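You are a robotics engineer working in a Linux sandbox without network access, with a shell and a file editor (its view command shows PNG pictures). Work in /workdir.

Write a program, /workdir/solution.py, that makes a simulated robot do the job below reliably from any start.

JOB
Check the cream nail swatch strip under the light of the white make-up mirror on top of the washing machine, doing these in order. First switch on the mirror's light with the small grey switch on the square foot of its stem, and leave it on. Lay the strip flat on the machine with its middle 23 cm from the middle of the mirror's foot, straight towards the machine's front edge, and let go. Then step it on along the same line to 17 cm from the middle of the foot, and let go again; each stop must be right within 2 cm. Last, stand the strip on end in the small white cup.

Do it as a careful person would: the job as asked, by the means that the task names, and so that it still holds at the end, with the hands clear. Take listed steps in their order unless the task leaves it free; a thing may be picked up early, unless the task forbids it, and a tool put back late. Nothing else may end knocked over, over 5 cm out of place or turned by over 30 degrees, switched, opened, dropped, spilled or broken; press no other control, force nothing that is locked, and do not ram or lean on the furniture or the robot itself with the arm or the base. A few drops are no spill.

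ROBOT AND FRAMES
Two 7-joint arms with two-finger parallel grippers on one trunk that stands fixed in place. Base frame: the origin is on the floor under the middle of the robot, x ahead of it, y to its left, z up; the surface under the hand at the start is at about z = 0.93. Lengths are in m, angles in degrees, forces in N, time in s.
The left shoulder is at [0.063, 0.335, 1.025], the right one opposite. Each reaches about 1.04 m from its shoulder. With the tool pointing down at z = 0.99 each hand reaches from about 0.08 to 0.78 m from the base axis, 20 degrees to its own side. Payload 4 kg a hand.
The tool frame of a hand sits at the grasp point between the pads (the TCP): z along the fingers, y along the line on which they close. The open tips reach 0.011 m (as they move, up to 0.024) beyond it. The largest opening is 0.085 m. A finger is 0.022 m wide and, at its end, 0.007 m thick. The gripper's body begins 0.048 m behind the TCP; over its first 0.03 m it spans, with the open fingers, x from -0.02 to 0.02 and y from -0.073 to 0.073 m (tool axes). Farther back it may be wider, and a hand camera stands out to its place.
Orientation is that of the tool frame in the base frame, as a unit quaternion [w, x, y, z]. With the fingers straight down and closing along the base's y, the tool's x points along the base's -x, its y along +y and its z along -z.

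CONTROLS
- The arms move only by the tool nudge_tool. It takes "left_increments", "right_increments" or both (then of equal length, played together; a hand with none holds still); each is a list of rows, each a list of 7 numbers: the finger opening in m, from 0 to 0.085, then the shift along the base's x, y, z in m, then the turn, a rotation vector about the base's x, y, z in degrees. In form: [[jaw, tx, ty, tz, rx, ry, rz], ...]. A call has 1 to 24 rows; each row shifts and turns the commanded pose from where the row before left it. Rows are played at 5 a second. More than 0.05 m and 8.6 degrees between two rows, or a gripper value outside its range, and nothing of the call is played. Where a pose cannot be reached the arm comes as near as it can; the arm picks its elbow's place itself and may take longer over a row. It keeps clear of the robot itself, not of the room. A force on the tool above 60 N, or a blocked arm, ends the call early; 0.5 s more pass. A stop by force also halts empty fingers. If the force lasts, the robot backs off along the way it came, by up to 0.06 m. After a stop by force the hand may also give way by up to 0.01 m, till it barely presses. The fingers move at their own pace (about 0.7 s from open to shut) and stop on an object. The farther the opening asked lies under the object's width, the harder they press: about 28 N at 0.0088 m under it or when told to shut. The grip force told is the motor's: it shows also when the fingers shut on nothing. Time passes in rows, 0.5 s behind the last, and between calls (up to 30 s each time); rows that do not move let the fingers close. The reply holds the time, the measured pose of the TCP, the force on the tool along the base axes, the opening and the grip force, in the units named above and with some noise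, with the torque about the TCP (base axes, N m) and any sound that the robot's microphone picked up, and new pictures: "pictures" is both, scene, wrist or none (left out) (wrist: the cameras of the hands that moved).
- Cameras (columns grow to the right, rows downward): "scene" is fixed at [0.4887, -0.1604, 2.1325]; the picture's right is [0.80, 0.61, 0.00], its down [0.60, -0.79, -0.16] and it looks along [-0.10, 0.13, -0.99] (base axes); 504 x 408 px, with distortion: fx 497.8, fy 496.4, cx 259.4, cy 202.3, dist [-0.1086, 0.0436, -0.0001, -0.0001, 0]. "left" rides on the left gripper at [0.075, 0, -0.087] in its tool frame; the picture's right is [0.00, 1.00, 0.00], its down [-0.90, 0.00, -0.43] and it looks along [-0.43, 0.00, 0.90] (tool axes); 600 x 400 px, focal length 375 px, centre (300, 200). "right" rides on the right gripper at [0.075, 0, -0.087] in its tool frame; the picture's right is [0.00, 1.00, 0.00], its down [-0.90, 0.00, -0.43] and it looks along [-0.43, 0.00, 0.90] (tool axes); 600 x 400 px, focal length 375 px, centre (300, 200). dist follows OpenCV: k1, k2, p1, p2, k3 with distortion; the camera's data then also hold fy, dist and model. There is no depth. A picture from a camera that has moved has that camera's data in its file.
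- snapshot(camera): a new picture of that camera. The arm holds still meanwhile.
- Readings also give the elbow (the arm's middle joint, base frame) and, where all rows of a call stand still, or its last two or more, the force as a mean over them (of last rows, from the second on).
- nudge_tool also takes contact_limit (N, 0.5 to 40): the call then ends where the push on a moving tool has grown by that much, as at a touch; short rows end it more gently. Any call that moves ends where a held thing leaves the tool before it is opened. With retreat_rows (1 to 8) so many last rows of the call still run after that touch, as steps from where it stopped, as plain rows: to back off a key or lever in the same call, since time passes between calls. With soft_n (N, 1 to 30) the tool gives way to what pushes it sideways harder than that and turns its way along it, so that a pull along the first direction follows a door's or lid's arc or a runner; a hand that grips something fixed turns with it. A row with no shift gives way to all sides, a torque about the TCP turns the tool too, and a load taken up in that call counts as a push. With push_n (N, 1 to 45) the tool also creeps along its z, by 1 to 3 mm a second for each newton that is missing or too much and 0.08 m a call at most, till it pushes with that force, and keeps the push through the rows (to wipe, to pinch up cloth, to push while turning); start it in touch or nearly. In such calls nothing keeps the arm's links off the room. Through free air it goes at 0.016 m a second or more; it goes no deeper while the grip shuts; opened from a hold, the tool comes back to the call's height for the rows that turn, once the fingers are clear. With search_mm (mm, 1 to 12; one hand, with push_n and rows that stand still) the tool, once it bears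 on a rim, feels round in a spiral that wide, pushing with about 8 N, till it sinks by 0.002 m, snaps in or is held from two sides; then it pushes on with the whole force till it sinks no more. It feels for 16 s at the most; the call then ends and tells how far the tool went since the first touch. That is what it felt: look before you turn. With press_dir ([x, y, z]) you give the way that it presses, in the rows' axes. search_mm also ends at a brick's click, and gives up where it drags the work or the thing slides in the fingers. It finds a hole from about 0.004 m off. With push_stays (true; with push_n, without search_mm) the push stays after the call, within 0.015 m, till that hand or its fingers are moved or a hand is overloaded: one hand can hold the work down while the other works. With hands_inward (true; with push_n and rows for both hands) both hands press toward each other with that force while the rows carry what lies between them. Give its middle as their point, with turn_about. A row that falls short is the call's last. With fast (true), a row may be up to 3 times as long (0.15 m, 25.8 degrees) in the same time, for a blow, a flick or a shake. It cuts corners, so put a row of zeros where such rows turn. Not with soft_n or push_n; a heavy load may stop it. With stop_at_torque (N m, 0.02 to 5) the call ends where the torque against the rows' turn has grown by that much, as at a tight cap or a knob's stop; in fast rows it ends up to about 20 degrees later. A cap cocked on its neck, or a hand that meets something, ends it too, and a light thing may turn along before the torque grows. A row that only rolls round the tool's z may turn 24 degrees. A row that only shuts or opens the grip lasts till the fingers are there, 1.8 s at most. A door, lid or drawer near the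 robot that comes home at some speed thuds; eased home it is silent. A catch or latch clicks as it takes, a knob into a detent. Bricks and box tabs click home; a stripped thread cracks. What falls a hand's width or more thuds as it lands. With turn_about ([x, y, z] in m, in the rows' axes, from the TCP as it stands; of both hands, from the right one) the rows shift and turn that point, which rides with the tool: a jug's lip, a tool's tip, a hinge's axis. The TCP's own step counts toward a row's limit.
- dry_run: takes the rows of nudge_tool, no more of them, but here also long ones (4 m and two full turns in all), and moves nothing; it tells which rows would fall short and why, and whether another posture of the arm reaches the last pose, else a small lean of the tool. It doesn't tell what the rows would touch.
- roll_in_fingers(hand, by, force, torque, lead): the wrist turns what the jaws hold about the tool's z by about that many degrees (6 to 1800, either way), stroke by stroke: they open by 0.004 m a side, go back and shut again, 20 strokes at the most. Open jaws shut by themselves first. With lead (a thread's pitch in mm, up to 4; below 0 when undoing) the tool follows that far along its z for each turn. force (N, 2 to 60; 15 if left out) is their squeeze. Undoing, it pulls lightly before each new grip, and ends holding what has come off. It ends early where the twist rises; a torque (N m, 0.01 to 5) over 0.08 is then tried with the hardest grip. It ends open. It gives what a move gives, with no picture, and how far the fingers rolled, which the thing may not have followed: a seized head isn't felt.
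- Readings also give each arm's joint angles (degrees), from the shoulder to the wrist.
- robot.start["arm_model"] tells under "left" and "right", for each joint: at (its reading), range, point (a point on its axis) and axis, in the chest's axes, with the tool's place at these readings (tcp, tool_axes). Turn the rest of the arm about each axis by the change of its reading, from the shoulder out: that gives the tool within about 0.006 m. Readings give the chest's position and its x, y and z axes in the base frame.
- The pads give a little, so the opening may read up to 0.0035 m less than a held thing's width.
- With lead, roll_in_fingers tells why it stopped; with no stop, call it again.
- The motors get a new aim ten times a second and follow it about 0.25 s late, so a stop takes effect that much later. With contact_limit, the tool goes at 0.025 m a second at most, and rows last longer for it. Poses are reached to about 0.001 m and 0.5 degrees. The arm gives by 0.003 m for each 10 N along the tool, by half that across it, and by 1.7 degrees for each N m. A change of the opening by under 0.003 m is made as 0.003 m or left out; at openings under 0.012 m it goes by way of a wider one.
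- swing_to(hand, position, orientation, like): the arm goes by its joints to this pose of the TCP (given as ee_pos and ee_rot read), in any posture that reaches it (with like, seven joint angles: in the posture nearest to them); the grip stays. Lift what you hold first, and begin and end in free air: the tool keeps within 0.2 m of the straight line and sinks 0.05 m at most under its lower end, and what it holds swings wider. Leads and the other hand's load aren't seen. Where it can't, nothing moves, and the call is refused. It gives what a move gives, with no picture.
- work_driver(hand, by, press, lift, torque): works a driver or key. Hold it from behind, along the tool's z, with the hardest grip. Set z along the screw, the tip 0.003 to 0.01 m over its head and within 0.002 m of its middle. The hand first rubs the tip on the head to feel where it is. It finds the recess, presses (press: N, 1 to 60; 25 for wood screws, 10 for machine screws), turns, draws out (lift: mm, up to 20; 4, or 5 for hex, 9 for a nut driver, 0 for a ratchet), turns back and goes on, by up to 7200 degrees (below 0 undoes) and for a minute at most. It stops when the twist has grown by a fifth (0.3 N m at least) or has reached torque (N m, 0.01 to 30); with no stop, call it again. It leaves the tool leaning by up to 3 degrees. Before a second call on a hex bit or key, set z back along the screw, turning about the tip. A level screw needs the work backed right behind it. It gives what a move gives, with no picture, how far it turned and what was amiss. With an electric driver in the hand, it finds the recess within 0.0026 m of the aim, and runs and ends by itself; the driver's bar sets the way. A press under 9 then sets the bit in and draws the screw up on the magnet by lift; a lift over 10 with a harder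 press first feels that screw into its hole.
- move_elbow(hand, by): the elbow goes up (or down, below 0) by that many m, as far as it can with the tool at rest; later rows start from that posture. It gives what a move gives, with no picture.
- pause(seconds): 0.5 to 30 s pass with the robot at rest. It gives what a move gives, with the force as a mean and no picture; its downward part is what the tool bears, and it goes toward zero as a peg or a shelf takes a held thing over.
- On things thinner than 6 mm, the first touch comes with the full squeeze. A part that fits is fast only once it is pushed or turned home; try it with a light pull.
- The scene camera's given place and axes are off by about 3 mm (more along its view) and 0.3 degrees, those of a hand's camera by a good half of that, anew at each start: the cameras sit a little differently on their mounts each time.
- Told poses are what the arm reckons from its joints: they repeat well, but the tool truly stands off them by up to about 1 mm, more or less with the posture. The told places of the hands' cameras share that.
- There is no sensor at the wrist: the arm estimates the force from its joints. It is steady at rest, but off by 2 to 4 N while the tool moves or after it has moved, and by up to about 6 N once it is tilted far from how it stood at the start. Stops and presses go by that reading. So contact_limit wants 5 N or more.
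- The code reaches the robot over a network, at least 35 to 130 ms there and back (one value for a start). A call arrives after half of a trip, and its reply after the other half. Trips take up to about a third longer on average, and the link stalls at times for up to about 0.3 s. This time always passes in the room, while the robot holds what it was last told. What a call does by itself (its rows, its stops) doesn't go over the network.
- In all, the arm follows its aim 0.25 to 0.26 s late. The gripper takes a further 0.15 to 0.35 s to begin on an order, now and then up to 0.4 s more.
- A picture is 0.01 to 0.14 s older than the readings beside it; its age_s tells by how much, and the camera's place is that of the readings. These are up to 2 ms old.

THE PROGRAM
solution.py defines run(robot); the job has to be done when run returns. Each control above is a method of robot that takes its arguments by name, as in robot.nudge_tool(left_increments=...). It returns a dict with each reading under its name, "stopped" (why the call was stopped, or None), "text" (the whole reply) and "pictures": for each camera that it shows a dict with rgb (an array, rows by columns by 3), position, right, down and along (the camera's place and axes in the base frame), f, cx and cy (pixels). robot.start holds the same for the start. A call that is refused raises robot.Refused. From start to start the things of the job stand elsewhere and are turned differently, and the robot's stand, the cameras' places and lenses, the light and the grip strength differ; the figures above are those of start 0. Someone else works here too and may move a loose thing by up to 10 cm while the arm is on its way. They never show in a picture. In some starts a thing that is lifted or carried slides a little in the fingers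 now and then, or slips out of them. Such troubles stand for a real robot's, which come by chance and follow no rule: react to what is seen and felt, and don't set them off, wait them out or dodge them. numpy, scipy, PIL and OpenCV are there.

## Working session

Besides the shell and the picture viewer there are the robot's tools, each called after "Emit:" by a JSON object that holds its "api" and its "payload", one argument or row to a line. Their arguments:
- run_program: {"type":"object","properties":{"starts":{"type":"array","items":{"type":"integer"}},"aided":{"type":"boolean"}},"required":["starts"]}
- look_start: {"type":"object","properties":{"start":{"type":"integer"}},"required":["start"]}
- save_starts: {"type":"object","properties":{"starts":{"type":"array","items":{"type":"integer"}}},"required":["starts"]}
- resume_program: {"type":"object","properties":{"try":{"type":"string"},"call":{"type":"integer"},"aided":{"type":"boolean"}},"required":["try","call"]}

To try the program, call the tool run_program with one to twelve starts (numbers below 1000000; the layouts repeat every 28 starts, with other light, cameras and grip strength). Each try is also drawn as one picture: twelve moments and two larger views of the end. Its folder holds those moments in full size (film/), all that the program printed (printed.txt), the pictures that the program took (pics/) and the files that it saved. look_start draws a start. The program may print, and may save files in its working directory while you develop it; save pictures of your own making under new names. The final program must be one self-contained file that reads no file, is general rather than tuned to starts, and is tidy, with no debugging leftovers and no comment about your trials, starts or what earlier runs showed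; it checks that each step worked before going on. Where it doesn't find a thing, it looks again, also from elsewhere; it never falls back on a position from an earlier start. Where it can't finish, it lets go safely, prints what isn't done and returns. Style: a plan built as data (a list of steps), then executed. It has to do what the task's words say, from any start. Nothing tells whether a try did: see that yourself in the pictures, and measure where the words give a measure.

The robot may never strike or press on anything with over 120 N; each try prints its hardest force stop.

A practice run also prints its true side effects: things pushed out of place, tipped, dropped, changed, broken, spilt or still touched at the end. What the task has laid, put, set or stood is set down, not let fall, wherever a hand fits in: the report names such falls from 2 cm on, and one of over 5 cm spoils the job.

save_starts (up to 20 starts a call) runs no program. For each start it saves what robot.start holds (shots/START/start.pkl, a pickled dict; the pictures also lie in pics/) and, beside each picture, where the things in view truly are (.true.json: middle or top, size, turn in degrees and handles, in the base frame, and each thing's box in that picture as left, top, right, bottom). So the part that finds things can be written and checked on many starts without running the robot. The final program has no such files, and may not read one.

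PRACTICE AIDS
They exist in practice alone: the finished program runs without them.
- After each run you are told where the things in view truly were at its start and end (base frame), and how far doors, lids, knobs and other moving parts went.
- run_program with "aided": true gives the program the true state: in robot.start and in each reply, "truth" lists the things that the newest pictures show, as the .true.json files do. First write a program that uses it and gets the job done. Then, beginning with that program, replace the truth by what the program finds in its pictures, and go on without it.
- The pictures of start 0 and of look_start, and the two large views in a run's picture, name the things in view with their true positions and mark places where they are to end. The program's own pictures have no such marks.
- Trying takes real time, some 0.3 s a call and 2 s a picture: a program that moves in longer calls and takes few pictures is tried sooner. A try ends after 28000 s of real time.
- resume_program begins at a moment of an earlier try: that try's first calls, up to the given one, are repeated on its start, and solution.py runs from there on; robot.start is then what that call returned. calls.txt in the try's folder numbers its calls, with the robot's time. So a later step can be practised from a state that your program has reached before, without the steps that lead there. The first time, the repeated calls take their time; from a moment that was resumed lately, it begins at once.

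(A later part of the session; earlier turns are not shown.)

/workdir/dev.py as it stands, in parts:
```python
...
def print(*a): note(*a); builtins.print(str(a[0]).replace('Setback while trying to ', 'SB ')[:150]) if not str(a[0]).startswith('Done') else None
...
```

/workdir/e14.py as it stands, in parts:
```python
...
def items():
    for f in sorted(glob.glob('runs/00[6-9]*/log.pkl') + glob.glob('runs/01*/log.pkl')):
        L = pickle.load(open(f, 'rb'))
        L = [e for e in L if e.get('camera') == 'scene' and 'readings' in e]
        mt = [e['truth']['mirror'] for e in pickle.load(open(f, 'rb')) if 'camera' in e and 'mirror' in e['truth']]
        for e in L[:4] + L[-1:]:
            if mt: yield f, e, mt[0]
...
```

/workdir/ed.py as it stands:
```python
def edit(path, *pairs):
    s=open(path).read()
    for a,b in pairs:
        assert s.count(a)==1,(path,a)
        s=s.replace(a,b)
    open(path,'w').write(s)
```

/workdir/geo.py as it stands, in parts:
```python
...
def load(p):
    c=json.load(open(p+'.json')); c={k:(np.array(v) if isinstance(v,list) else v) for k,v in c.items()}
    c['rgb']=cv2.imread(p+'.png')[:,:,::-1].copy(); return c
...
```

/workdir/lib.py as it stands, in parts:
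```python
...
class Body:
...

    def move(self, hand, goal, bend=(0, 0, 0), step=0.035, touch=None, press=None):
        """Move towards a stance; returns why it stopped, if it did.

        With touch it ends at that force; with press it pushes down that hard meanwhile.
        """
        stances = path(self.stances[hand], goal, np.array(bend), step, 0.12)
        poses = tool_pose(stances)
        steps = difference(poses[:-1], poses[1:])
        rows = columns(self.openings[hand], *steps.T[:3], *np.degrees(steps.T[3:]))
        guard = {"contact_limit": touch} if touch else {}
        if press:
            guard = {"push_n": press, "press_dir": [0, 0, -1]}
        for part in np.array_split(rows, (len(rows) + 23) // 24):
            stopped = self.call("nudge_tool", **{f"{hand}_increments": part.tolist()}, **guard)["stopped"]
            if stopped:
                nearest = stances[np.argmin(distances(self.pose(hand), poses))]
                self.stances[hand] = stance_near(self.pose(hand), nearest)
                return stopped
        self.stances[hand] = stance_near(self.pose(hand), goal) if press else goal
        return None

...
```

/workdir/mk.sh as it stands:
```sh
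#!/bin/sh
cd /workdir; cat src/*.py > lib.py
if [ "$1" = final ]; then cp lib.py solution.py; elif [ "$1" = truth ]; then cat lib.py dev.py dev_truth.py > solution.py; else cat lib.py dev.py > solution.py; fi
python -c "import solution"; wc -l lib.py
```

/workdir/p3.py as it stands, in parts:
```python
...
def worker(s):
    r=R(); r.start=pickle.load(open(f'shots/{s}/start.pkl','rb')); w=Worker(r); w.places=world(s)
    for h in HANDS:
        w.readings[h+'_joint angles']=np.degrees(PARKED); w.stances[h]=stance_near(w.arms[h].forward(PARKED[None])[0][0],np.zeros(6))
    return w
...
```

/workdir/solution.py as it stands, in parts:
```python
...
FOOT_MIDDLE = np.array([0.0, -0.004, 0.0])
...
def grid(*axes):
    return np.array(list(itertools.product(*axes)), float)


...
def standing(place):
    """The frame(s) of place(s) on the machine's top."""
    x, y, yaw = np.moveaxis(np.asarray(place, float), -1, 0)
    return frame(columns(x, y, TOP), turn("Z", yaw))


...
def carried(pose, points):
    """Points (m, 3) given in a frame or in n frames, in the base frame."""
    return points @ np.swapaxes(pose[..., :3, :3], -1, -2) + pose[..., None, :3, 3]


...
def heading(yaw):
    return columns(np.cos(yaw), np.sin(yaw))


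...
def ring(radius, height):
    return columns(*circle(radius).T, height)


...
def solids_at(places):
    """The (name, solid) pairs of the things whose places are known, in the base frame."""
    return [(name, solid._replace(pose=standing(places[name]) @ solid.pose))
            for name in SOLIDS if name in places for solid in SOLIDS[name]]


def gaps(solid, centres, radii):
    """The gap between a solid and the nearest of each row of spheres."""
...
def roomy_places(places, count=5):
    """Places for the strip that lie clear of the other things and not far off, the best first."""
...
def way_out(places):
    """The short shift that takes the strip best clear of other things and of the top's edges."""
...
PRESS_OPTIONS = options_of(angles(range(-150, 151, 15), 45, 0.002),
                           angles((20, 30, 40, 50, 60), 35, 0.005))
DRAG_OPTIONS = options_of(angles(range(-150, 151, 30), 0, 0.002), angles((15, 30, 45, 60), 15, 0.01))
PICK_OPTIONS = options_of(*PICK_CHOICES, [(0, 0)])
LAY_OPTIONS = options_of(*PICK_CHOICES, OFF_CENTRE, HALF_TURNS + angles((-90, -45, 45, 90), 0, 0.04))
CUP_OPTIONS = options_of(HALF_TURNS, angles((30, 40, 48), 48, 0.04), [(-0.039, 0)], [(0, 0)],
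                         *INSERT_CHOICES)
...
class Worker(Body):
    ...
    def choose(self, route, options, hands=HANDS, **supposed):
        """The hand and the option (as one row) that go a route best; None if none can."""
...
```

```bash
cd /workdir && sed -n '/^Done: step/,$p' runs/028_start8413/dev.txt | grep -v -E "has_left" | cut -c1-230; ls runs | grep -E "start(13|41|69|97|125|1413|2813|5613|8413)$"
```

```text
Done: step the strip on to 17 cm from the mirror's foot
  61 snap scene {'mirror': [0.647, -0.063], 'strip': [0.478, -0.067, 0.937], 'cup': [0.436, 0.208, 0.968]} (90.0, 0)
  -> look 0.3s ('machine [ 0.347 -0.027] -0.2 | mirror [ 0.647 -0.065] -0.3 e[-0.5 -1.9] | pot [ 0.782 -0.314] 0.0 | cup [0.435 0.206] 0.0 e[-1.1 -1.8] | strip [ 0.476 -0.069] -0.2 e[-1.6 -1.7]', set())
  -> choose 3.3s ('left', array([[ 0.    ,  0.8378, -0.039 ,  0.    ,  0.3491,  3.1416, -0.06  ]]))
  -> choose 3.0s ('left', array([[ 0.    ,  0.8378, -0.039 ,  0.    ,  0.3491,  3.1416, -0.06  ]]))
  62 t127.6 nudge r [0.3308, -0.4187, 1.1518] q[89, -47, 39, 101, 40, 104, -33] w0.0847 F[1.6, -1.4, 0.5]  
  63 t131.6 swing r [0.3321, -0.419, 1.1523] q[14, -17, 28, 101, 3, 80, 24] w0.0847 F[1.2, 0.7, -0.6]  
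  64 t136.5 nudge l [0.3717, -0.0676, 1.0463] q[41, 29, -54, 102, 73, 82, -119] w0.0853 F[0.1, 1.5, -1.4]  
  65 snap left {'mirror': [0.647, -0.063], 'strip': [0.478, -0.067, 0.937], 'cup': [0.436, 0.208, 0.968]} (90.0, 0)
  -> inspect 0.2s strip [ 0.476 -0.067] -0.2 e[-2.1 -0.1]
  66 t139.1 nudge l [0.3714, -0.0686, 1.0455] q[42, 29, -54, 102, 73, 82, -119] w0.0462 F[0.7, 2.4, -1.2]  
  67 t142.9 nudge l [0.4267, -0.0669, 0.9856] q[38, 36, -50, 104, 82, 75, -123] w0.0462 F[0.4, 1.1, -1.4]  
  68 snap left {'mirror': [0.647, -0.063], 'strip': [0.478, -0.067, 0.937], 'cup': [0.436, 0.208, 0.968], 'pot': [0.783, -0.31, 0.939]} (90.0, 0)
  69 t145.9 nudge l [0.4263, -0.0675, 0.956] q[39, 39, -48, 107, 85, 74, -128] w0.0462 F[0.8, 0.8, -0.8]  
  -> lower 0.0s 0.0
  70 t147.3 nudge l [0.4263, -0.0675, 0.9559] q[39, 39, -48, 107, 85, 74, -128] w0.0299 F[0.9, 0.7, -0.6]  
  71 t148.6 nudge l [0.4261, -0.0671, 0.986] q[38, 36, -49, 104, 81, 75, -123] w0.0299 F[0.7, 1.3, -2.3]  
  72 snap scene {'mirror': [0.647, -0.063], 'strip': [0.478, -0.067, 0.967], 'cup': [0.436, 0.208, 0.968], 'pot': [0.783, -0.31, 0.939]} (90.0, 0)
  -> look 0.3s ('machine [ 0.347 -0.027] -0.2 | mirror [ 0.647 -0.065] -0.3 e[-0.5 -1.9] | pot [ 0.782 -0.314] 0.0 e[-1.5 -3.9] | cup [0.435 0.206] 0.0 e[-1.1 -1.8] | strip [ 0.476 -0.067] -0.2 e[-2.1 -0.1]', {'strip'})
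  -> choose 0.5s ('left', array([[-1.0472, -3.1416, -0.06  ]]))
  73 t153.7 nudge l [0.3878, 0.0843, 1.1143] q[16, -15, -19, 122, -1, 28, -98] w0.0299 F[1.0, -0.1, -1.3]  
  74 t157.7 nudge l [0.3527, 0.2268, 1.1199] q[17, -17, 28, 120, -35, 65, -96] w0.0299 F[1.9, 0.0, -2.1]  
  75 snap left {'mirror': [0.647, -0.063], 'strip': [0.365, 0.204, 1.066], 'cup': [0.436, 0.208, 0.968]} (-150.0, 98)
  -> inspect 0.1s cup [0.438 0.208] 0.0 e[ 2.2 -0.3]
  76 t161.4 nudge l [0.4291, 0.2228, 1.1203] q[18, -5, 31, 112, -42, 65, -91] w0.0299 F[-0.4, 1.7, -1.7]  
  77 snap left {'mirror': [0.647, -0.063], 'strip': [0.441, 0.2, 1.066], 'cup': [0.436, 0.208, 0.968]} (-150.0, 98)
  78 t163.5 nudge l [0.4289, 0.2227, 1.1074] q[18, -4, 31, 114, -43, 64, -88] w0.0299 F[0.8, -0.1, 0.0]  stopped in row 7 (left hand): the force on the tool changed by as much as was asked; the commanded pose now li
  -> lower 0.0s 0.0718
  79 t164.4 nudge l [0.4284, 0.2245, 1.1205] q[18, -5, 31, 111, -42, 66, -91] w0.0299 F[1.5, -0.5, -3.1]  
Setback while trying to stand the strip on end in the cup: the strip met something on its way down
  80 t168.6 nudge l [0.4267, 0.0746, 1.1705] q[22, -11, -14, 110, 5, 36, -98] w0.0299 F[0.9, 2.0, -1.8]  
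  81 t172.6 nudge l [0.4252, -0.0676, 0.985] q[47, 31, -35, 105, 77, 67, -122] w0.0299 F[1.3, 1.6, -1.5]  
  82 t175.1 nudge l [0.4247, -0.0664, 0.9565] q[48, 34, -33, 107, 80, 66, -128] w0.0299 F[0.1, 1.3, 0.6]  stopped in row 10 (left hand): the force on the tool changed by as much as was asked; the commanded pose now l
  83 t176.5 nudge l [0.4248, -0.0665, 0.9565] q[48, 34, -34, 107, 80, 66, -127] w0.0459 F[0.1, 1.3, -2.5]  
  84 t177.8 nudge l [0.425, -0.0673, 0.9863] q[47, 31, -35, 105, 76, 67, -122] w0.0459 F[1.3, 1.4, -2.6]  
  85 t179.3 nudge l [0.3678, -0.0666, 1.0759] q[51, 22, -39, 99, 65, 76, -112] w0.0459 F[0.6, 0.0, -2.4]  
  86 t183.0 nudge l [0.3324, 0.4197, 1.1525] q[34, -21, 38, 101, 10, 82, 14] w0.0459 F[0.3, -0.6, -0.3]  
  87 t183.7 nudge l [0.3323, 0.4197, 1.1516] q[34, -21, 37, 101, 11, 81, 13] w0.0459 F[-0.4, -1.3, 0.6]  
  88 t185.4 swing l [0.3315, 0.4195, 1.1519] q[15, -17, 28, 101, 3, 80, 23] w0.0459 F[1.2, 0.4, -0.7]  
  89 t186.9 nudge l [0.3314, 0.4195, 1.1519] q[15, -17, 28, 101, 3, 80, 23] w0.0847 F[1.1, 0.5, -0.7]  
  90 snap scene {'mirror': [0.647, -0.063], 'strip': [0.478, -0.067, 0.937], 'cup': [0.436, 0.208, 0.968]} (90.0, 0)
  -> look 1.4s ('machine [ 0.347 -0.027] -0.2 | mirror [ 0.647 -0.065] -0.3 e[-0.5 -1.9] | pot [ 0.782 -0.314] 0.0 | cup [0.438 0.208] 0.0 e[ 2.2 -0.3] | strip [ 0.478 -0.07 ] -0.4 e[-0.3 -3.4]', set())
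  -> choose 3.1s ('left', array([[ 0.    ,  0.8378, -0.039 ,  0.    ,  0.3491,  3.1416, -0.06  ]]))
  -> choose 3.1s ('left', array([[ 0.    ,  0.8378, -0.039 ,  0.    ,  0.3491,  3.1416, -0.06  ]]))
  91 t199.5 nudge l [0.3724, -0.0687, 1.0457] q[41, 29, -54, 102, 73, 81, -119] w0.0847 F[0.0, 0.7, -1.4]  
  92 snap left {'mirror': [0.647, -0.063], 'strip': [0.478, -0.067, 0.937], 'cup': [0.436, 0.208, 0.968]} (90.0, 0)
  -> inspect 0.4s strip [ 0.476 -0.067] -0.2 e[-2.3 -0.3]
  93 t202.3 nudge l [0.372, -0.0699, 1.0459] q[41, 29, -54, 102, 73, 81, -119] w0.0459 F[0.5, 0.8, -1.9]  
  94 t206.1 nudge l [0.4263, -0.0668, 0.9857] q[38, 35, -49, 105, 81, 74, -123] w0.0459 F[0.3, 2.1, 0.0]  
  95 snap left {'mirror': [0.647, -0.063], 'strip': [0.478, -0.067, 0.937], 'cup': [0.436, 0.208, 0.968], 'pot': [0.783, -0.31, 0.939]} (90.0, 0)
  96 t209.3 nudge l [0.4264, -0.0669, 0.9557] q[40, 38, -47, 107, 84, 73, -128] w0.0459 F[0.4, 1.1, -1.0]  
  -> lower 0.0s 0.0
  97 t210.8 nudge l [0.4266, -0.0667, 0.9557] q[40, 38, -48, 107, 85, 74, -128] w0.0299 F[0.3, 0.8, -1.7]  
  98 t212.2 nudge l [0.4265, -0.067, 0.9858] q[38, 35, -49, 104, 81, 75, -124] w0.0299 F[1.3, 1.4, -2.8]  
  99 snap scene {'mirror': [0.647, -0.063], 'strip': [0.478, -0.068, 0.967], 'cup': [0.436, 0.208, 0.968], 'pot': [0.783, -0.31, 0.939]} (90.0, 0)
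  -> look 0.3s ('machine [ 0.347 -0.027] -0.2 | mirror [ 0.647 -0.065] -0.3 e[-0.5 -1.9] | pot [ 0.782 -0.314] 0.0 e[-1.5 -3.9] | cup [0.438 0.208] 0.0 e[ 2.2 -0.3] | strip [ 0.476 -0.067] -0.2 e[-2.3  0.7]', {'strip'})
  -> choose 0.6s ('left', array([[-1.0472, -3.1416, -0.06  ]]))
  100 t215.9 nudge l [0.4055, 0.0216, 1.1251] q[1, -3, -55, 111, 40, 40, -117] w0.0 F[-0.5, 1.3, -2.3]  stopped in row 11 (left hand): the held thing left the tool; the commanded pose is now the measured one
Setback while trying to stand the strip on end in the cup: stopped in row 11 (left hand): the held thing left the tool; the commanded pose is now the measured one
  101 t219.1 nudge l [0.3321, 0.4186, 1.1528] q[39, -23, 39, 101, 12, 82, 10] w0.0 F[1.4, -1.6, -1.2]  
  102 t221.0 swing l [0.3313, 0.4197, 1.1525] q[14, -17, 27, 101, 3, 80, 23] w0.0 F[1.0, -0.6, -0.9]  
  103 t222.7 nudge l [0.3317, 0.4196, 1.1524] q[14, -17, 27, 101, 3, 80, 24] w0.0853 F[0.6, -0.9, -1.2]  
  104 snap scene {'mirror': [0.647, -0.063], 'strip': [0.372, -0.101, 0.937], 'cup': [0.436, 0.208, 0.968]} (129.0, 0)
  -> look 1.6s ('machine [ 0.347 -0.027] -0.2 | mirror [ 0.647 -0.065] -0.3 e[-0.5 -1.9] | pot [ 0.782 -0.314] 0.0 | cup [0.438 0.208] 0.0 e[ 2.2 -0.3] | strip [ 0.37  -0.105] 38.8 e[-2.  -4.4]', set())
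  -> choose 2.0s ('right', array([[ 0.    ,  0.5236, -0.039 ,  0.    ,  0.    , -3.1416, -0.06  ]]))
  -> choose 2.1s ('right', array([[ 0.    ,  0.5236, -0.039 ,  0.    ,  0.    , -3.1416, -0.06  ]]))
  105 t230.8 nudge r [0.3083, -0.1547, 1.0629] q[26, -21, -3, 127, -8, 45, 14] w0.0847 F[1.7, 0.1, 0.8]  
  106 snap right {'mirror': [0.647, -0.063], 'strip': [0.372, -0.101, 0.937], 'cup': [0.436, 0.208, 0.968]} (129.0, 0)
  -> inspect 0.3s strip [ 0.371 -0.104] 39.1 e[-0.9 -3.3]
  107 t232.8 nudge r [0.3081, -0.1547, 1.063] q[26, -21, -3, 127, -8, 45, 14] w0.0459 F[1.4, -0.2, 0.8]  
  108 t236.8 nudge r [0.3383, -0.1305, 0.9879] q[28, -9, -4, 135, -11, 25, 16] w0.0459 F[0.5, 0.7, 0.1]  
  109 snap right {'mirror': [0.647, -0.063], 'strip': [0.372, -0.101, 0.937], 'cup': [0.436, 0.208, 0.968]} (129.0, 0)
  110 t239.9 nudge r [0.3389, -0.1302, 0.9591] q[29, -5, -3, 139, -13, 18, 19] w0.0459 F[-1.3, 0.4, 1.0]  
  -> lower 0.0s 0.0
  111 t241.5 nudge r [0.3389, -0.1302, 0.9591] q[29, -5, -3, 138, -13, 18, 19] w0.0299 F[-1.0, 0.3, 1.2]  
  112 t242.8 nudge r [0.3382, -0.1308, 0.9885] q[28, -9, -4, 134, -11, 25, 16] w0.0 F[0.6, 0.7, -2.0]  stopped in row 4 (right hand): the held thing left the tool; the commanded pose is now the measured one
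Setback while trying to stand the strip on end in the cup: stopped in row 4 (right hand): the held thing left the tool; the commanded pose is now the measured one
  113 t244.0 nudge r [0.3386, -0.1309, 1.0187] q[27, -12, -4, 130, -9, 32, 15] w0.0 F[-0.3, 0.5, -1.1]  
  114 t245.5 nudge r [0.3093, -0.1545, 1.1233] q[26, -22, -2, 116, -8, 57, 14] w0.0 F[0.1, 0.7, -1.2]  
  115 t247.8 nudge r [0.3316, -0.4201, 1.1524] q[12, -17, 27, 101, 2, 80, 24] w0.0 F[0.6, 2.2, -0.6]  
  116 t248.6 swing r [0.3316, -0.4196, 1.1523] q[12, -17, 26, 101, 2, 80, 24] w0.0 F[0.5, 2.3, -0.6]  
  117 t250.5 nudge r [0.3318, -0.4196, 1.1524] q[12, -17, 26, 101, 2, 80, 24] w0.0853 F[0.1, 1.7, -0.6]  
  118 snap scene {'mirror': [0.647, -0.063], 'strip': [0.373, -0.103, 0.937], 'cup': [0.436, 0.208, 0.968]} (130.0, 0)
  -> look 1.7s ('machine [ 0.347 -0.027] -0.2 | mirror [ 0.647 -0.065] -0.3 e[-0.5 -1.9] | pot [ 0.782 -0.314] 0.0 | cup [0.438 0.208] 0.0 e[ 2.2 -0.3] | strip [ 0.371 -0.106] 38.8 e[-2.2 -2.9]', set())
  -> choose 2.1s ('right', array([[ 0.    ,  0.5236, -0.039 ,  0.    ,  0.3491, -3.1416, -0.06  ]]))
  -> choose 2.1s ('right', array([[ 0.    ,  0.5236, -0.039 ,  0.    ,  0.3491, -3.1416, -0.06  ]]))
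  119 t258.6 nudge r [0.3086, -0.155, 1.0626] q[26, -21, -3, 127, -8, 45, 13] w0.0853 F[1.7, -0.7, -0.2]  
  120 snap right {'mirror': [0.647, -0.063], 'strip': [0.373, -0.103, 0.937], 'cup': [0.436, 0.208, 0.968]} (130.0, 0)
  -> inspect 0.3s strip [ 0.371 -0.106] 39.6 e[-1.6 -2.6]
  121 t260.6 nudge r [0.3088, -0.1553, 1.0629] q[26, -21, -3, 127, -8, 45, 14] w0.0462 F[1.5, -0.4, -0.3]  
  122 t264.6 nudge r [0.339, -0.1319, 0.9877] q[28, -9, -3, 135, -10, 25, 16] w0.0462 F[1.2, 0.0, 0.2]  
  123 snap right {'mirror': [0.647, -0.063], 'strip': [0.373, -0.103, 0.937], 'cup': [0.436, 0.208, 0.968]} (130.0, 0)
  124 t267.7 nudge r [0.3391, -0.1319, 0.9578] q[30, -5, -2, 139, -14, 17, 21] w0.0462 F[1.3, -0.8, 0.7]  
  -> lower 0.0s 0.0
  125 t269.5 nudge r [0.3392, -0.1319, 0.958] q[30, -5, -2, 139, -14, 17, 21] w0.0299 F[1.4, -0.9, 1.1]  
  126 t270.9 nudge r [0.3391, -0.1322, 0.9878] q[28, -9, -3, 135, -11, 25, 17] w0.0299 F[0.9, 0.4, -1.0]  
  127 snap scene {'mirror': [0.647, -0.063], 'strip': [0.372, -0.103, 0.967], 'cup': [0.436, 0.208, 0.968]} (130.0, 0)
  -> look 0.3s ('machine [ 0.347 -0.027] -0.2 | mirror [ 0.647 -0.065] -0.3 e[-0.5 -1.9] | pot [ 0.782 -0.314] 0.0 | cup [0.438 0.208] 0.0 e[ 2.2 -0.3] | strip [ 0.371 -0.106] 39.6 e[-0.6 -2.6]', {'strip'})
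  -> choose 0.6s ('right', array([[ 0.3491, -3.1416, -0.06  ]]))
  128 t275.4 nudge r [0.3703, -0.0002, 1.0535] q[38, 1, -20, 116, 29, 34, 42] w0.0299 F[-0.5, -1.9, -1.5]  
  129 t279.0 nudge r [0.4018, 0.1325, 1.1199] q[47, 18, -30, 88, 51, 59, 104] w0.0299 F[-0.2, -0.3, 0.3]  
  130 snap right {'mirror': [0.647, -0.063], 'strip': [0.407, 0.135, 1.072], 'cup': [0.436, 0.208, 0.968]} (-70.0, 72)
  -> inspect 0.1s cup [0.44  0.209] 0.0 e[3.7 0.9]
  131 t282.6 nudge r [0.4196, 0.2035, 1.1126] q[62, 26, -20, 92, 79, 57, 77] w0.0299 F[1.5, 0.7, -0.2]  
  132 snap right {'mirror': [0.647, -0.063], 'strip': [0.439, 0.211, 1.068], 'cup': [0.436, 0.208, 0.968]} (-70.0, 90)
  133 t286.3 nudge r [0.4196, 0.2031, 1.0683] q[64, 29, -19, 96, 84, 55, 69] w0.0299 F[1.6, 2.1, 0.6]  
  134 t289.6 nudge r [0.4196, 0.2027, 1.0329] q[64, 32, -17, 99, 90, 55, 61] w0.0299 F[2.0, -1.0, 5.2]  
  -> lower 0.0s 0.0
  135 t291.6 nudge r [0.4194, 0.2028, 1.0329] q[64, 32, -17, 99, 90, 55, 61] w0.0459 F[2.5, 0.4, -1.3]  
  136 t293.6 nudge r [0.3587, 0.1806, 1.1087] q[68, 22, -22, 99, 79, 62, 70] w0.0459 F[0.4, 0.2, -0.7]  
  137 t297.2 nudge r [0.3451, -0.1303, 1.132] q[47, -17, -6, 115, 26, 54, 39] w0.0459 F[-0.1, 1.8, -1.5]  
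  138 t300.5 nudge r [0.3328, -0.4195, 1.1548] q[25, -19, 34, 100, 6, 81, 19] w0.0459 F[0.3, -0.4, -0.5]  
  139 t301.7 swing r [0.3316, -0.4195, 1.1524] q[14, -17, 28, 101, 2, 80, 24] w0.0459 F[1.4, -0.2, 0.0]  
  140 snap scene {'mirror': [0.647, -0.063], 'strip': [0.439, 0.21, 0.989], 'cup': [0.436, 0.208, 0.968]} (-71.0, 90)
  -> sees_strip_in_cup 0.0s True
Done: stand the strip on end in the cup
007_start13
008_start13
013_start125
020_start1413
026_start8413
027_start8413
028_start125
028_start1413
028_start8413
```

```bash
cd /workdir && cat dev_slip.py; cat src/2_see.py
```

```text
# ---- development only: let the strip fall on the way to the cup
DROPS = {'n': 0}
_move = Body.move
def move(self, hand, goal, bend=(0, 0, 0), step=0.035, touch=None):
    stack = [f.name for f in traceback.extract_stack()]
    if self.held is not None and 'survey' in stack and 'stand_in_cup' in stack and 'shift_strip' not in stack and DROPS['n'] < 5 and goal[2] - self.stances[hand][2] > 0.1:
        DROPS['n'] += 1
        rng = np.random.default_rng(int(abs(goal[0]) * 1e6))
        stances = path(self.stances[hand], goal, np.array(bend), step, 0.12)
        k = int(np.argmax(stances[:, 2] > stances[0, 2] + rng.uniform(0.02, 0.075))) + 1
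        k = min(k, 24); poses = tool_pose(stances[:k + 1]); steps = difference(poses[:-1], poses[1:])
        rows = columns(0.0, *steps.T[:3], *np.degrees(steps.T[3:])); rows[-2:, 0] = 0.036
        self.call("nudge_tool", **{f"{hand}_increments": rows.tolist()})
        self.call("nudge_tool", **{f"{hand}_increments": [[0.036] + [0] * 6] * 2})
        self.stances[hand] = stance_near(self.pose(hand), stances[k])
        self.call("nudge_tool", **{f"{hand}_increments": [[0.036, 0, 0, 0.02, 0, 0, 0]] * 2 + [[0, 0, 0, 0, 0, 0, 0]] * 2})
        self.stances[hand] = stance_near(self.pose(hand), stances[k])
        self.call("snapshot", camera="scene")
        note('DROP', k, len(stances), round(stances[k, 2] - stances[0, 2] + LIFT, 3))
        return "dropped"
    return _move(self, hand, goal, bend, step, touch)
Body.move = move
ATTEMPTS = 12
_print = print
def print(*a): note(*a) if 'dropped' in str(a[0]) else _print(*a)
# -------------------------------------------------------------- perception

class View:
    """A picture as log brightness, yellowness and redness, with its camera."""

    def __init__(self, picture):
        self.camera = picture
        self.eye = np.asarray(picture["position"], float)
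        self.axes = np.array([picture[k] for k in ("right", "down", "along")], float)
        rgb = cv2.GaussianBlur(np.asarray(picture["rgb"], np.float32), (0, 0), 0.7)
        red, green, blue = np.moveaxis(np.log(rgb + 6), -1, 0)
        self.light = (red + green + blue) / 3
        self.yellow = (red + green) / 2 - blue
        self.red = red - green
        self.coloured = np.clip((254 - rgb.max(-1)) / 8, 0, 1)      # 0 where glare washes it out
        self.clear = np.ones(self.light.shape, np.float32)

    def project(self, points):
        camera = self.camera
        x, y, depth = np.moveaxis((points - self.eye) @ self.axes.T, -1, 0)
        ahead = np.maximum(depth, 1e-3)
        x, y = x / ahead, y / ahead
        if "dist" in camera:
            k1, k2, p1, p2, k3 = camera["dist"]
            r = np.minimum(x * x + y * y, 1.0)
            gain = 1 + r * (k1 + r * (k2 + r * k3))
            x, y = (x * gain + 2 * p1 * x * y + p2 * (r + 2 * x * x),
                    y * gain + 2 * p2 * x * y + p1 * (r + 2 * y * y))
        return (camera["cx"] + camera["f"] * x - 0.5,
                camera["cy"] + camera.get("fy", camera["f"]) * y - 0.5, depth)

    def sample(self, points, *layers):
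        """The layers' values at the points, then whether the points can be seen."""
        u, v = (np.float32(np.clip(a, -9, 9999)).reshape(-1, a.shape[-1])
                for a in self.project(points)[:2])
        values = [cv2.remap(layer, u, v, cv2.INTER_LINEAR, borderMode=cv2.BORDER_REPLICATE)
                  for layer in layers]
        values.append(cv2.remap(self.clear, u, v, cv2.INTER_LINEAR) > 0.99)
        return [a.reshape(points.shape[:-1]) for a in values]

    def colour(self, pose, points):
        """Median light, yellowness and redness at a frame's points in sight, or NaN."""
        *layers, seen = self.sample(carried(pose, points), self.light, self.yellow, self.red)
        if seen.sum() < 5:
            return np.full(3, np.nan)
        return np.array([np.median(layer[seen]) for layer in layers])

    def hide_spheres(self, centres, radii):
        for u, v, depth, radius in zip(*self.project(centres), radii):
            if depth > radius + 0.01 and abs(u) + abs(v) < 3000:
                size = self.camera["f"] * radius / depth
                cv2.circle(self.clear, (round(u), round(v)), int(size + 1), 0, -1)

    def hide_hull(self, points):
        u, v, depth = self.project(points)
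        corners = np.clip(np.c_[u, v][depth > 0.01], -5000, 5000)
        if len(corners) > 2:
            cv2.fillConvexPoly(self.clear, cv2.convexHull(np.int32(corners)), 0)

    def without(self, points):
        """A copy in which the hull of these points is hidden."""
        view = copy.copy(self)
        view.clear = self.clear.copy()
        view.hide_hull(points)
        return view


def outline(corners, height, weight=1.0, tint=0.0, closed=True, near_side=False, spacing=0.004):
    """Points along a level path that has its lighter side on the left.

    A row holds a point, the way to the lighter side, a weight, whether the point
    only shows to a camera on its darker side, and how much yellow counts as light.
    """
    corners = np.array(corners, float)
    rows = []
    for a, b in zip(corners, np.roll(corners, -1, 0) if closed else corners[1:]):
        length = np.linalg.norm(b - a)
        count = max(1, round(length / spacing))
        along = (b - a) / length
        rows += [[*(a + (b - a) * (k + 0.5) / count), height, -along[1], along[0], 0,
                  weight * length / count, near_side, tint] for k in range(count)]
    return np.array(rows)


def rectangle(x0, x1, y0, y1):
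    return [(x0, y0), (x1, y0), (x1, y1), (x0, y1)]


def square(place, reach):
    """The bounds (x0, x1, y0, y1) round a place."""
    return np.repeat(place[:2], 2) + reach * np.array([-1, 1, -1, 1])


def circle(radius, count=32):
    return radius * heading(np.arange(count) * 2 * np.pi / count)


def ring(radius, height):
    return columns(*circle(radius).T, height)


def patch(x0, x1, y0, y1, height):
    return grid(np.linspace(x0, x1, 7), np.linspace(y0, y1, 5), [height])


def head_rim(radius, y):
    """A circle round the mirror head's middle, in the mirror's frame."""
    x, z = circle(radius, 48).T
    return HEAD_CENTRE + columns(x, y, z)


HEAD = np.vstack([head_rim(0.097, -0.012), head_rim(0.097, 0.012)])
LID = patch(-0.05, -0.01, -0.05, -0.025, 0.027)     # of the battery box in the mirror's foot


def looks_cream(view, pose):
    """The strip's face is yellower than its label, or a little yellower than the top."""
    face = view.colour(pose, patch(-0.005, 0.042, -0.008, 0.008, STRIP[2]))
    label = view.colour(pose, patch(-0.04, -0.02, -0.008, 0.008, STRIP[2]))
    beside = grid(np.linspace(-0.005, 0.042, 7), (-0.038, -0.03, 0.03, 0.038), [0])
    light, yellow, _ = face - view.colour(pose, beside)
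    return 0.06 < face[1] - label[1] < 0.25 or (0.025 < yellow < 0.09 and abs(light) < 0.25)


def looks_cream_on_side(view, pose):
    """The strip's upturned side is a little yellower than the top."""
    side = view.colour(pose, patch(-0.04, 0.04, -0.002, 0.002, STRIP[1]))
    beside = view.colour(pose, grid(np.linspace(-0.04, 0.04, 7), (-0.045, -0.038, 0.038, 0.045), [0]))
    return 0.005 < side[1] - beside[1] < 0.12


def looks_like_mirror(view, pose):
    """The rocker is a grey spot on the white foot."""
    rocker = view.colour(pose, ring(0.004, 0.029) + (0.037, -0.034, 0))
    around = view.colour(pose, ring(0.021, 0.022) + (0.037, -0.034, 0))
    lid = view.colour(pose, LID)
    return 0.15 < around[0] - rocker[0] and 0.22 < lid[0] - rocker[0] < 1.3 and lid[1] < 0.35


def looks_like_cup(view, pose):
    """A grey inside within a light rim."""
    inside, rim = (view.colour(pose, ring(radius, CUP_HEIGHT)) for radius in (0.016, 0.029))
    return 0.08 < rim[0] - inside[0] < 1.6 and rim[0] > 4.3 and inside[2] < 0.15


def looks_red(view, pose):
    return view.colour(pose, ring(0.008, 0.018))[2] > 0.4


def looks_white(view, pose):
    return view.colour(pose, patch(0.03, 0.3, -0.28, 0.28, 0))[1] < 0.35


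# edges: outline rows; yaws: the turns to try; cell: how finely to search; least: the
# lowest fits believed, of the whole outline and of its weakest side; test: a colour
# check, which isn't needed where the weakest side fits better than sure; screen: corners
# of a part of the thing that may hide its outline; wary: how much better the outline has
# to fit for the share of it that is hidden.
Shape = namedtuple("Shape", "edges yaws cell least test sure screen wary", defaults=(1.0, None, 0.0))

STRIP_EDGES = np.vstack([
    outline(rectangle(-0.049, 0.049, -0.015, 0.015), 0.012, tint=3),
    outline(rectangle(-0.049, 0.049, -0.015, 0.015), 0.0, 0.5, tint=3, near_side=True)])
LABEL_EDGES = outline(rectangle(-0.0445, -0.0145, -0.012, 0.012), 0.015, 0.8, tint=-3)

SHAPES = {
    "machine": Shape(outline([(0.4, 0.325), (0, 0.325), (0, -0.325), (0.4, -0.325)], 0.0,
                             closed=False, spacing=0.01),
                     np.radians(np.arange(-30, 31, 1.5)), 0.005, (0.4, 0.1), looks_white),
    "mirror": Shape(np.vstack([
        outline(rectangle(0.030, 0.046, -0.048, -0.020)[::-1], 0.029, 2.5),
        outline([(-0.062, -0.057), (-0.040, -0.057), (-0.040, -0.065), (-0.020, -0.065),
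                 (-0.020, -0.057), (0.001, -0.057), (0.001, -0.013), (-0.062, -0.013)], 0.027),
        outline([(0.005, -0.057), (0.069, -0.057), (0.069, -0.011), (0.005, -0.011)], 0.019, 0.6,
                closed=False),
        outline(rectangle(-0.070, 0.069, -0.007, 0.056), 0.019, 0.6),
    ]), np.radians(np.arange(-180, 180, 5)), 0.002, (0.44, 0.0), looks_like_mirror, 0.58, HEAD, 0.33),
    "pot": Shape(outline(circle(0.022)[::-1], 0.018), np.zeros(1), 0.002, (0.4, 0.0), looks_red),
    "cup": Shape(outline(circle(0.0266)[::-1], CUP_HEIGHT), np.zeros(1), 0.002,
                 (0.67, 0.35), looks_like_cup),
    "strip": Shape(np.vstack([STRIP_EDGES, LABEL_EDGES]), np.radians(np.arange(-180, 180, 5)), 0.002,
                   (0.46, -0.15), looks_cream, 0.45, wary=0.2),
}
# How a strip that has fallen may lie.
STRIP_FACE_DOWN = Shape(STRIP_EDGES, np.radians(np.arange(-90, 90, 5)), 0.002,
                        (0.64, 0.2), test=None, sure=0.2, wary=0.4)
STRIP_ON_SIDE = Shape(outline(rectangle(-0.0485, 0.0485, -0.006, 0.006), 0.0295, tint=3),
                      np.radians(np.arange(-90, 90, 5)), 0.002,
                      (0.56, 0.38), looks_cream_on_side, wary=0.4)

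Sighting = namedtuple("Sighting", "shape place fit weakest seen")


def edge_scores(view, edges, poses, reach):
    """For each pose and outline point: how well it lies on an edge (to 1), its weight,
    and whether it is in sight."""
    points = carried(poses, edges[:, :3])
    across = edges[:, 3:6] @ np.swapaxes(poses[:, :3, :3], 1, 2)
    both_sides = np.array([points + reach * across, points - reach * across])
    light, yellow, coloured, seen = view.sample(both_sides, view.light, view.yellow, view.coloured)
    sight = points - view.eye
    facing = (sight * across).sum(-1) > 0.1 * np.linalg.norm(sight, axis=-1)
    weight = edges[:, 6] * (facing | (edges[:, 7] == 0))
    tint = edges[:, 8] * np.subtract(*yellow)
    # A washed-out colour may speak for an edge, but not against it.
    step = np.subtract(*light) + np.maximum(tint, tint * coloured.min(0))
    return step / (0.06 + np.abs(step)), weight / weight.sum(1, keepdims=True), seen.all(0)


def settle(view, shape, guess):
    """Climb from a guessed place to the one where the outline fits best."""
    guess = np.array(guess, float)
    if shape.screen is not None:
        view = view.without(carried(standing(guess), shape.screen))
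    pixel = np.linalg.norm(standing(guess)[:3, 3] - view.eye) / view.camera["f"]
    spin = shape.cell / np.abs(shape.edges[:, :2]).max() if len(shape.yaws) > 1 else 0
    moves = grid(*[(0, -s, s) if s else (0,) for s in (shape.cell, shape.cell, spin)])
    for scale in (1.0, 0.5, 0.25, 0.1):
        reach = max(1.3 * pixel, shape.cell * scale, 0.001)
        for _ in range(8):
            nearby = guess + scale * moves
            score, weight, seen = edge_scores(view, shape.edges, standing(nearby), reach)
            fit = (score * weight * seen).sum(1) / np.maximum((weight * seen).sum(1), 0.6)
            best = np.argmax(fit)
            guess = nearby[best]
            if best == 0:
                break
    score, weight, seen = score[best], weight[best], seen[best]
    side = np.rint(np.arctan2(shape.edges[:, 4], shape.edges[:, 3]) * 2 / np.pi) % 4
    sides = [np.average(score[seen], weights=(weight * (side == k))[seen]) for k in range(4)
             if weight[seen & (side == k)].sum() > 0.4 * weight[side == k].sum()]
    return Sighting(shape, guess, fit[best], min(sides, default=0.0), weight[seen].sum())


def gradient(layer):
    """A layer's slopes along its two axes, as complex numbers."""
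    return ndimage.gaussian_filter(layer, 1.1, (1, 0)) + 1j * ndimage.gaussian_filter(layer, 1.1, (0, 1))


def likely_places(view, shape, bounds, count=10):
    """Places within (x0, x1, y0, y1) where the outline correlates best with the picture."""
    edges = shape.edges[shape.edges[:, 7] == 0]
    border = np.hypot(edges[:, 0], edges[:, 1]).max() + 0.01
    xs, ys = (np.arange(low - border, high + border, shape.cell) for low, high in bounds.reshape(2, 2))
    level = columns(xs[:, None], ys, TOP + np.median(edges[:, 2]))
    light, yellow, coloured, seen = view.sample(level, view.light, view.yellow, view.coloured)
    light, yellow = gradient(light), gradient(yellow) * ndimage.minimum_filter(coloured, 3)
    size = [fft.next_fast_len(n) for n in light.shape]
    fits = np.zeros((len(shape.yaws),) + light.shape, np.float32)
    for tint in np.unique(edges[:, 8]):
        slope = light + tint * yellow
        slope *= ndimage.binary_erosion(seen, iterations=2) / (0.015 + np.abs(slope))
        spectrum = fft.fft2(slope.astype(np.complex64), size)
        x, y, _, across_x, across_y, _, weight = edges[edges[:, 8] == tint, :7].T
        for fit, spin in zip(fits, np.exp(1j * shape.yaws)):
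            spots = np.round((x + 1j * y) * spin / shape.cell)
            kernel = np.zeros(size, np.complex64)
            np.add.at(kernel, (spots.real.astype(int), spots.imag.astype(int)),
                      (across_x + 1j * across_y) * spin * weight)
            fit += fft.ifft2(spectrum * fft.fft2(kernel).conj()).real[:len(xs), :len(ys)]
    fits *= ((xs >= bounds[0]) & (xs <= bounds[1]))[:, None] & (ys >= bounds[2]) & (ys <= bounds[3])
    peaks = np.argwhere((fits == ndimage.maximum_filter(fits, 9, mode="wrap")) & (fits > 0))
    peaks = peaks[np.argsort(-fits[tuple(peaks.T)])[:count]]
    return [(xs[i], ys[j], shape.yaws[k]) for k, i, j in peaks]


def believable(view, sighting):
    shape, place, fit, weakest, seen = sighting
    return (seen > 0.5 and fit > shape.least[0] + shape.wary * (1 - seen) and weakest > shape.least[1]
            and (weakest > shape.sure or shape.test(view, standing(place))))


def sightings(view, shape, bounds):
    """The believable sightings of a shape within bounds."""
    found = [settle(view, shape, place) for place in likely_places(view, shape, bounds)]
    inside = [s for s in found if ((bounds[::2] < s.place[:2]) & (s.place[:2] < bounds[1::2])).all()]
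    return [s for s in inside if believable(view, s)]


def ring_glow(view, mirror):
    """How much lighter than the foot the ring on the head's face is; NaN if it isn't in sight."""
    pose = standing(mirror)
    lights = [view.colour(pose, head_rim(radius, -0.008))[0] for radius in (0.075, 0.079, 0.083)]
    return np.max(lights) - view.colour(pose, LID)[0]


def stands_in_cup(view, cup):
    """Whether the strip's end shows over the cup's opening, as light as the rim."""
    height = CUP_FLOOR + STRIP[0]
    cup = settle(view, SHAPES["cup"], cup)
    rim = view.colour(standing(cup.place), ring(0.029, CUP_HEIGHT))

    def is_cream(view, pose):
        light, yellow, _ = view.colour(pose, patch(-0.01, 0.01, -0.003, 0.003, height)) - rim
        return light > -0.15 and -0.07 < yellow < 0.2

    end = Shape(outline(rectangle(-0.015, 0.015, -0.007, 0.007), height, tint=3),
                np.radians(np.arange(-90, 90, 15)), 0.002, (0.66, 0.45), is_cream, wary=0.5)
    return cup.fit > 0.4 and bool(sightings(view, end, square(cup.place, 0.026)))


# Corners of what hides other things from a camera. By the machine that is the wall
# cabinet and its pair of knobs.
HULLS = {"machine": [grid((0.39, 0.7), np.linspace(-1, 1, 21), (0.52, 0.67)),
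                     grid((0.34, 0.39), (0.075, 0.175), (0.59, 0.61))],
         "strip": [grid((-0.053, 0.053), (-0.017, 0.017), (-0.003, 0.017))],
         "mirror": [HEAD, grid((-0.066, 0.066), (-0.055, 0.053), (0.0, 0.026))]}
```

```bash
cd /workdir && cat p3.py; echo -----; cat p8.py; echo ----; cat p7.py | head -50; echo; grep -h -i -E "someone|moved by|was moved" runs/*/*.txt | sort | uniq -c | head
```

```text
import sys,pickle,time,json
from lib import *
from multiprocessing import Pool
np.set_printoptions(precision=2,suppress=True,linewidth=200)
def world(s):
    T={}
    for c in ['scene','left','right']:
        for t in json.load(open(f'shots/{s}/pics/000_{c}.true.json'))['things']: T[t['name']]=t
    P=dict(machine=np.r_[np.array(T['washer top']['top'][:2])-[.323,0],0],mirror=np.r_[np.array(T['mirror light switch']['pivot'][:2])-[.037,-.033],0])
    for k,n in (('strip','nail swatch'),('cup','rinsing cup'),('pot','gel polish pot')):
        if n in T: P[k]=np.r_[T[n]['centre'][:2],0]
    return P
class R: pass
def worker(s):
    r=R(); r.start=pickle.load(open(f'shots/{s}/start.pkl','rb')); w=Worker(r); w.places=world(s)
    for h in HANDS:
        w.readings[h+'_joint angles']=np.degrees(PARKED); w.stances[h]=stance_near(w.arms[h].forward(PARKED[None])[0][0],np.zeros(6))
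    return w
def cost(w,route,opts,**k):
    c=w.choose(route,opts,**k)
    if c is None: return None
    return f"{c[0][0]} {w.costs(c[0],route({**w.places,**k},c[1]),np.zeros(1))[0]:.2f} {c[1][0]}"
def job(s):
    w=worker(s); m=w.places['mirror']; t=time.time(); line=f'{s:2d}'
    for n,route,o,k in(('press',press_route,PRESS_OPTIONS,{}),('lay',lay_route,LAY_OPTIONS,dict(stop=m-[.23,0,0])),('step',lay_route,LAY_OPTIONS,dict(strip=m-[.23,0,0],stop=m-[.17,0,0])),('cup',cup_route,CUP_OPTIONS,dict(strip=m-[.17,0,0]))):
        line+=f' | {n} {cost(w,route,o,**k)}'
    return line+f' {time.time()-t:.0f}s'
if __name__=='__main__':
    with Pool(2) as p:
        for l in p.imap(job,[int(x) for x in sys.argv[1:]] or range(28)): print(' '.join(l.split()),flush=True)
-----
from p3 import *
def job(s):
    w=worker(s); m=w.places['mirror']; t=time.time(); line=f'{s:2d}'
    for n,k in(('start',{}),('23',dict(strip=m-[.23,.004,0])),('17',dict(strip=m-[.17,.004,0]))):
        c=cost(w,roomy_pick_route,PICK_OPTIONS,**k)
        line+=f' | {n} {c}'
        if c is None: line+=f' DRAG {way_out({**w.places,**k})} {cost(w,drag_route,DRAG_OPTIONS,**k)}'
    return line+f' {time.time()-t:.0f}s'
with Pool(2) as p:
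    for l in p.imap(job,range(28)): print(' '.join(l.split()),flush=True)
----
from p3 import *
w=worker(13); w.places['strip']=w.places['strip']+[0,.003,0]; w.places['stop']=w.places['mirror']-[.23,.004,0]
np.set_printoptions(precision=1,suppress=True,linewidth=200)
sol=[(n,s) for n,s in w.solids('right') if n in('mirror',)]
hs=lambda o:hand_spheres(o)
for lean in (0,15,30,45):
  for along in (-.035,0,.02,.035):
    for aside in (-.004,0,.004):
        legs=lay_route(w.places,np.array([[0,np.radians(lean),along,aside,0]]))
        out=[]
        for leg in legs[:4]:
            H=hs(leg.opening); c=carried(tool_pose(leg.goal),H[:,:3]); r=H[:,3]
            if leg.held is not None: c=np.concatenate([c,carried(tool_pose(leg.goal)@leg.held,STRIP_SPHERES[:,:3])],1); r=np.r_[r,STRIP_SPHERES[:,3]]
            out.append(np.array([gaps(s,np.float32(c),r)[0]-s.need for n,s in sol])*1000)
        if aside!=-.004: print(lean,along,aside,*[o[[0,1,3]] for o in out])
```

```bash
cd /workdir && ls runs/028_start125 && cat > mv.py <<'E'
import glob,pickle,numpy as np
n=0
for f in sorted(glob.glob('runs/*/log.pkl')):
    try: L=pickle.load(open(f,'rb'))
    except Exception as e: continue
    L=[e for e in L if isinstance(e,dict) and e.get('truth')]
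    if not L: continue
    n+=1; last={}; out=[]
    for e in L:
        for k,v in e['truth'].items():
            if k in last and np.linalg.norm(v[:2]-last[k][:2])>0.012 and (k!='strip' or 'switch_on' in e.get('stack',[]) ):
                out.append(f"{e['n']}:{k} {last[k][:2].round(3)}->{v[:2].round(3)}")
            last[k]=v
    if out: print(f[5:-8],out)
print(n)
E
python mv.py
```

```text
calls.txt
dev.txt
film
film.png
log.pkl
pics
printed.txt
solution.pyTraceback (most recent call last):
  File "/workdir/mv.py", line 10, in <module>
    for k,v in e['truth'].items():
               ^^^^^^^^^^^^^^^^
AttributeError: 'list' object has no attribute 'items'
```

```bash
cd /workdir && sed -i "s/and e.get('truth')\]/and isinstance(e.get('truth'),dict) and e['truth']]/" mv.py && python mv.py; md5sum solution.py final_v3.py
```

```text
016_start17 ['58:cup [0.359 0.081]->[0.344 0.026]', '71:cup [0.344 0.026]->[0.331 0.027]']
71
37dc882288322ab6d1be2d2506df4443  solution.py
e842dcf54a986ffebf7791d4057cdc1c  final_v3.py
```

```bash
cd /workdir && cp final_v3.py solution.py && cat > p9.py <<'E'
from p3 import *
import os
def footprint(name,p):
    if name=='strip': return carried(standing(p),grid(np.linspace(-.05,.05,11),np.linspace(-.015,.015,4),[.007]))
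    return carried(standing(p),np.vstack([ring({'cup':.03,'pot':.022}[name],.007),[[0,0,.007]]]))
def free(P,name,p):
    pts=footprint(name,p)[None]
    x,y=p[:2]-P['machine'][:2]
    if x<0.01 or x>.58 or abs(y)>.29: return False
    for n,s in solids_at(P):
        if n not in('machine',name) and gaps(s,pts,0)[0]<0.004: return False
    if name!='strip' and np.linalg.norm(footprint('strip',P['strip'])[:,:2]-p[:2],axis=1).min()<.034: return False
    return True
def shove(P,name,rng):
    for _ in range(200):
        p=P[name]+np.r_[rng.uniform(.03,.1)*heading(rng.uniform(0,7)),0]
        if free(P,name,p): P[name]=p; return
def freed(w,log):
    for _ in range(3):
        if w.choose(roomy_pick_route,PICK_OPTIONS) or not w.choose(drag_route,DRAG_OPTIONS): return
        w.places['strip']=w.places['strip']+way_out(w.places); log.append('drag')
def job(a):
    s,seed=a; rng=np.random.default_rng([s,seed]); w=worker(s); P=w.places; log=[]; t=time.time()
    for n,e in(('mirror',.0015),('strip',.0015),('cup',.003),('pot',.003),('machine',.003)):
        if n in P: P[n]=P[n]+np.r_[rng.normal(0,e,2),rng.normal(0,.005)]
    what=['none','strip0','strip1','strip2','cup'][seed%5]
    bad=None
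    if not w.choose(press_route,PRESS_OPTIONS): bad='press'
    for i,d in enumerate((.23,.17)):
        if bad: break
        if what==f'strip{i}': shove(P,'strip',rng)
        stop=np.r_[carried(standing(P['mirror']),FOOT_MIDDLE[None])[0,:2]-d*heading(P['machine'][2]),P['machine'][2]]
        freed(w,log); P['stop']=stop
        if not w.choose(lay_route,LAY_OPTIONS): bad=f'lay{d}'
        else: P['strip']=stop+np.r_[rng.normal(0,.002,2),0]
    if not bad:
        if what=='strip2': shove(P,'strip',rng)
        if what=='cup': shove(P,'cup',rng)
        if not w.choose(cup_route,CUP_OPTIONS):
            freed(w,log); log.append('room')
            if not any(w.choose(cup_route,CUP_OPTIONS,strip=p) and w.choose(lay_route,LAY_OPTIONS,stop=p) for p in roomy_places(P)): bad='cup'
    return s,seed,what,bad,log,dict(P),time.time()-t
if __name__=='__main__':
    seeds=range(int(sys.argv[1]),int(sys.argv[2])); out=[]
    with Pool(2) as p:
        for r in p.imap(job,[(s,k) for k in seeds for s in range(28)]):
            out.append(r)
            if r[3] or r[4]: print(*r[:5],{k:v[:2].round(3).tolist() for k,v in r[5].items() if k in('mirror','strip','cup','pot')} if r[3] else '',flush=True)
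    pickle.dump(out,open(f'p9_{sys.argv[1]}.pkl','wb')); print(len(out),'cases',sum(bool(r[3]) for r in out),'bad',np.mean([r[6] for r in out]))
E
export OMP_NUM_THREADS=1; python p9.py 0 5 > p9_0.out 2>&1; cat p9_0.out
```

```text
Still running in the background as job /tmp/bash_jobs.1000/80aeef6707e2 (pid 11196).
```

```bash
cd /workdir && cat p9_0.out; cat /tmp/bash_jobs.1000/80aeef6707e2/rc 2>/dev/null; ps aux | grep p9 | head
```

```text
13 0 none None ['drag'] 
21 0 none None ['room'] 
21 1 strip0 None ['room'] 
13 2 strip1 None ['drag'] 
21 2 strip1 None ['room'] 
2 3 strip2 None ['room'] 
8 3 strip2 None ['room'] 
12 3 strip2 None ['room'] 
13 3 strip2 None ['drag'] 
21 3 strip2 None ['room'] 
8 4 cup None ['drag', 'room'] 
13 4 cup None ['drag'] 
140 cases 0 bad 19.36246644939695
0
agent    11523  0.0  0.0   4320  2668 ?        S    15:17   0:00 grep p9
```

```bash
cd /workdir && python - <<'E'
from ed import edit
edit('dev_slip.py',("step=0.035, touch=None):","step=0.035, touch=None, press=None):"),("bend, step, touch)\n","bend, step, touch, press)\n"),("DROPS['n'] < 5","DROPS['n'] < 2"))
E
./mk.sh && cat lib.py dev.py dev_slip.py > solution.py && python -c "import solution"
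```

```text
1251 lib.py
```

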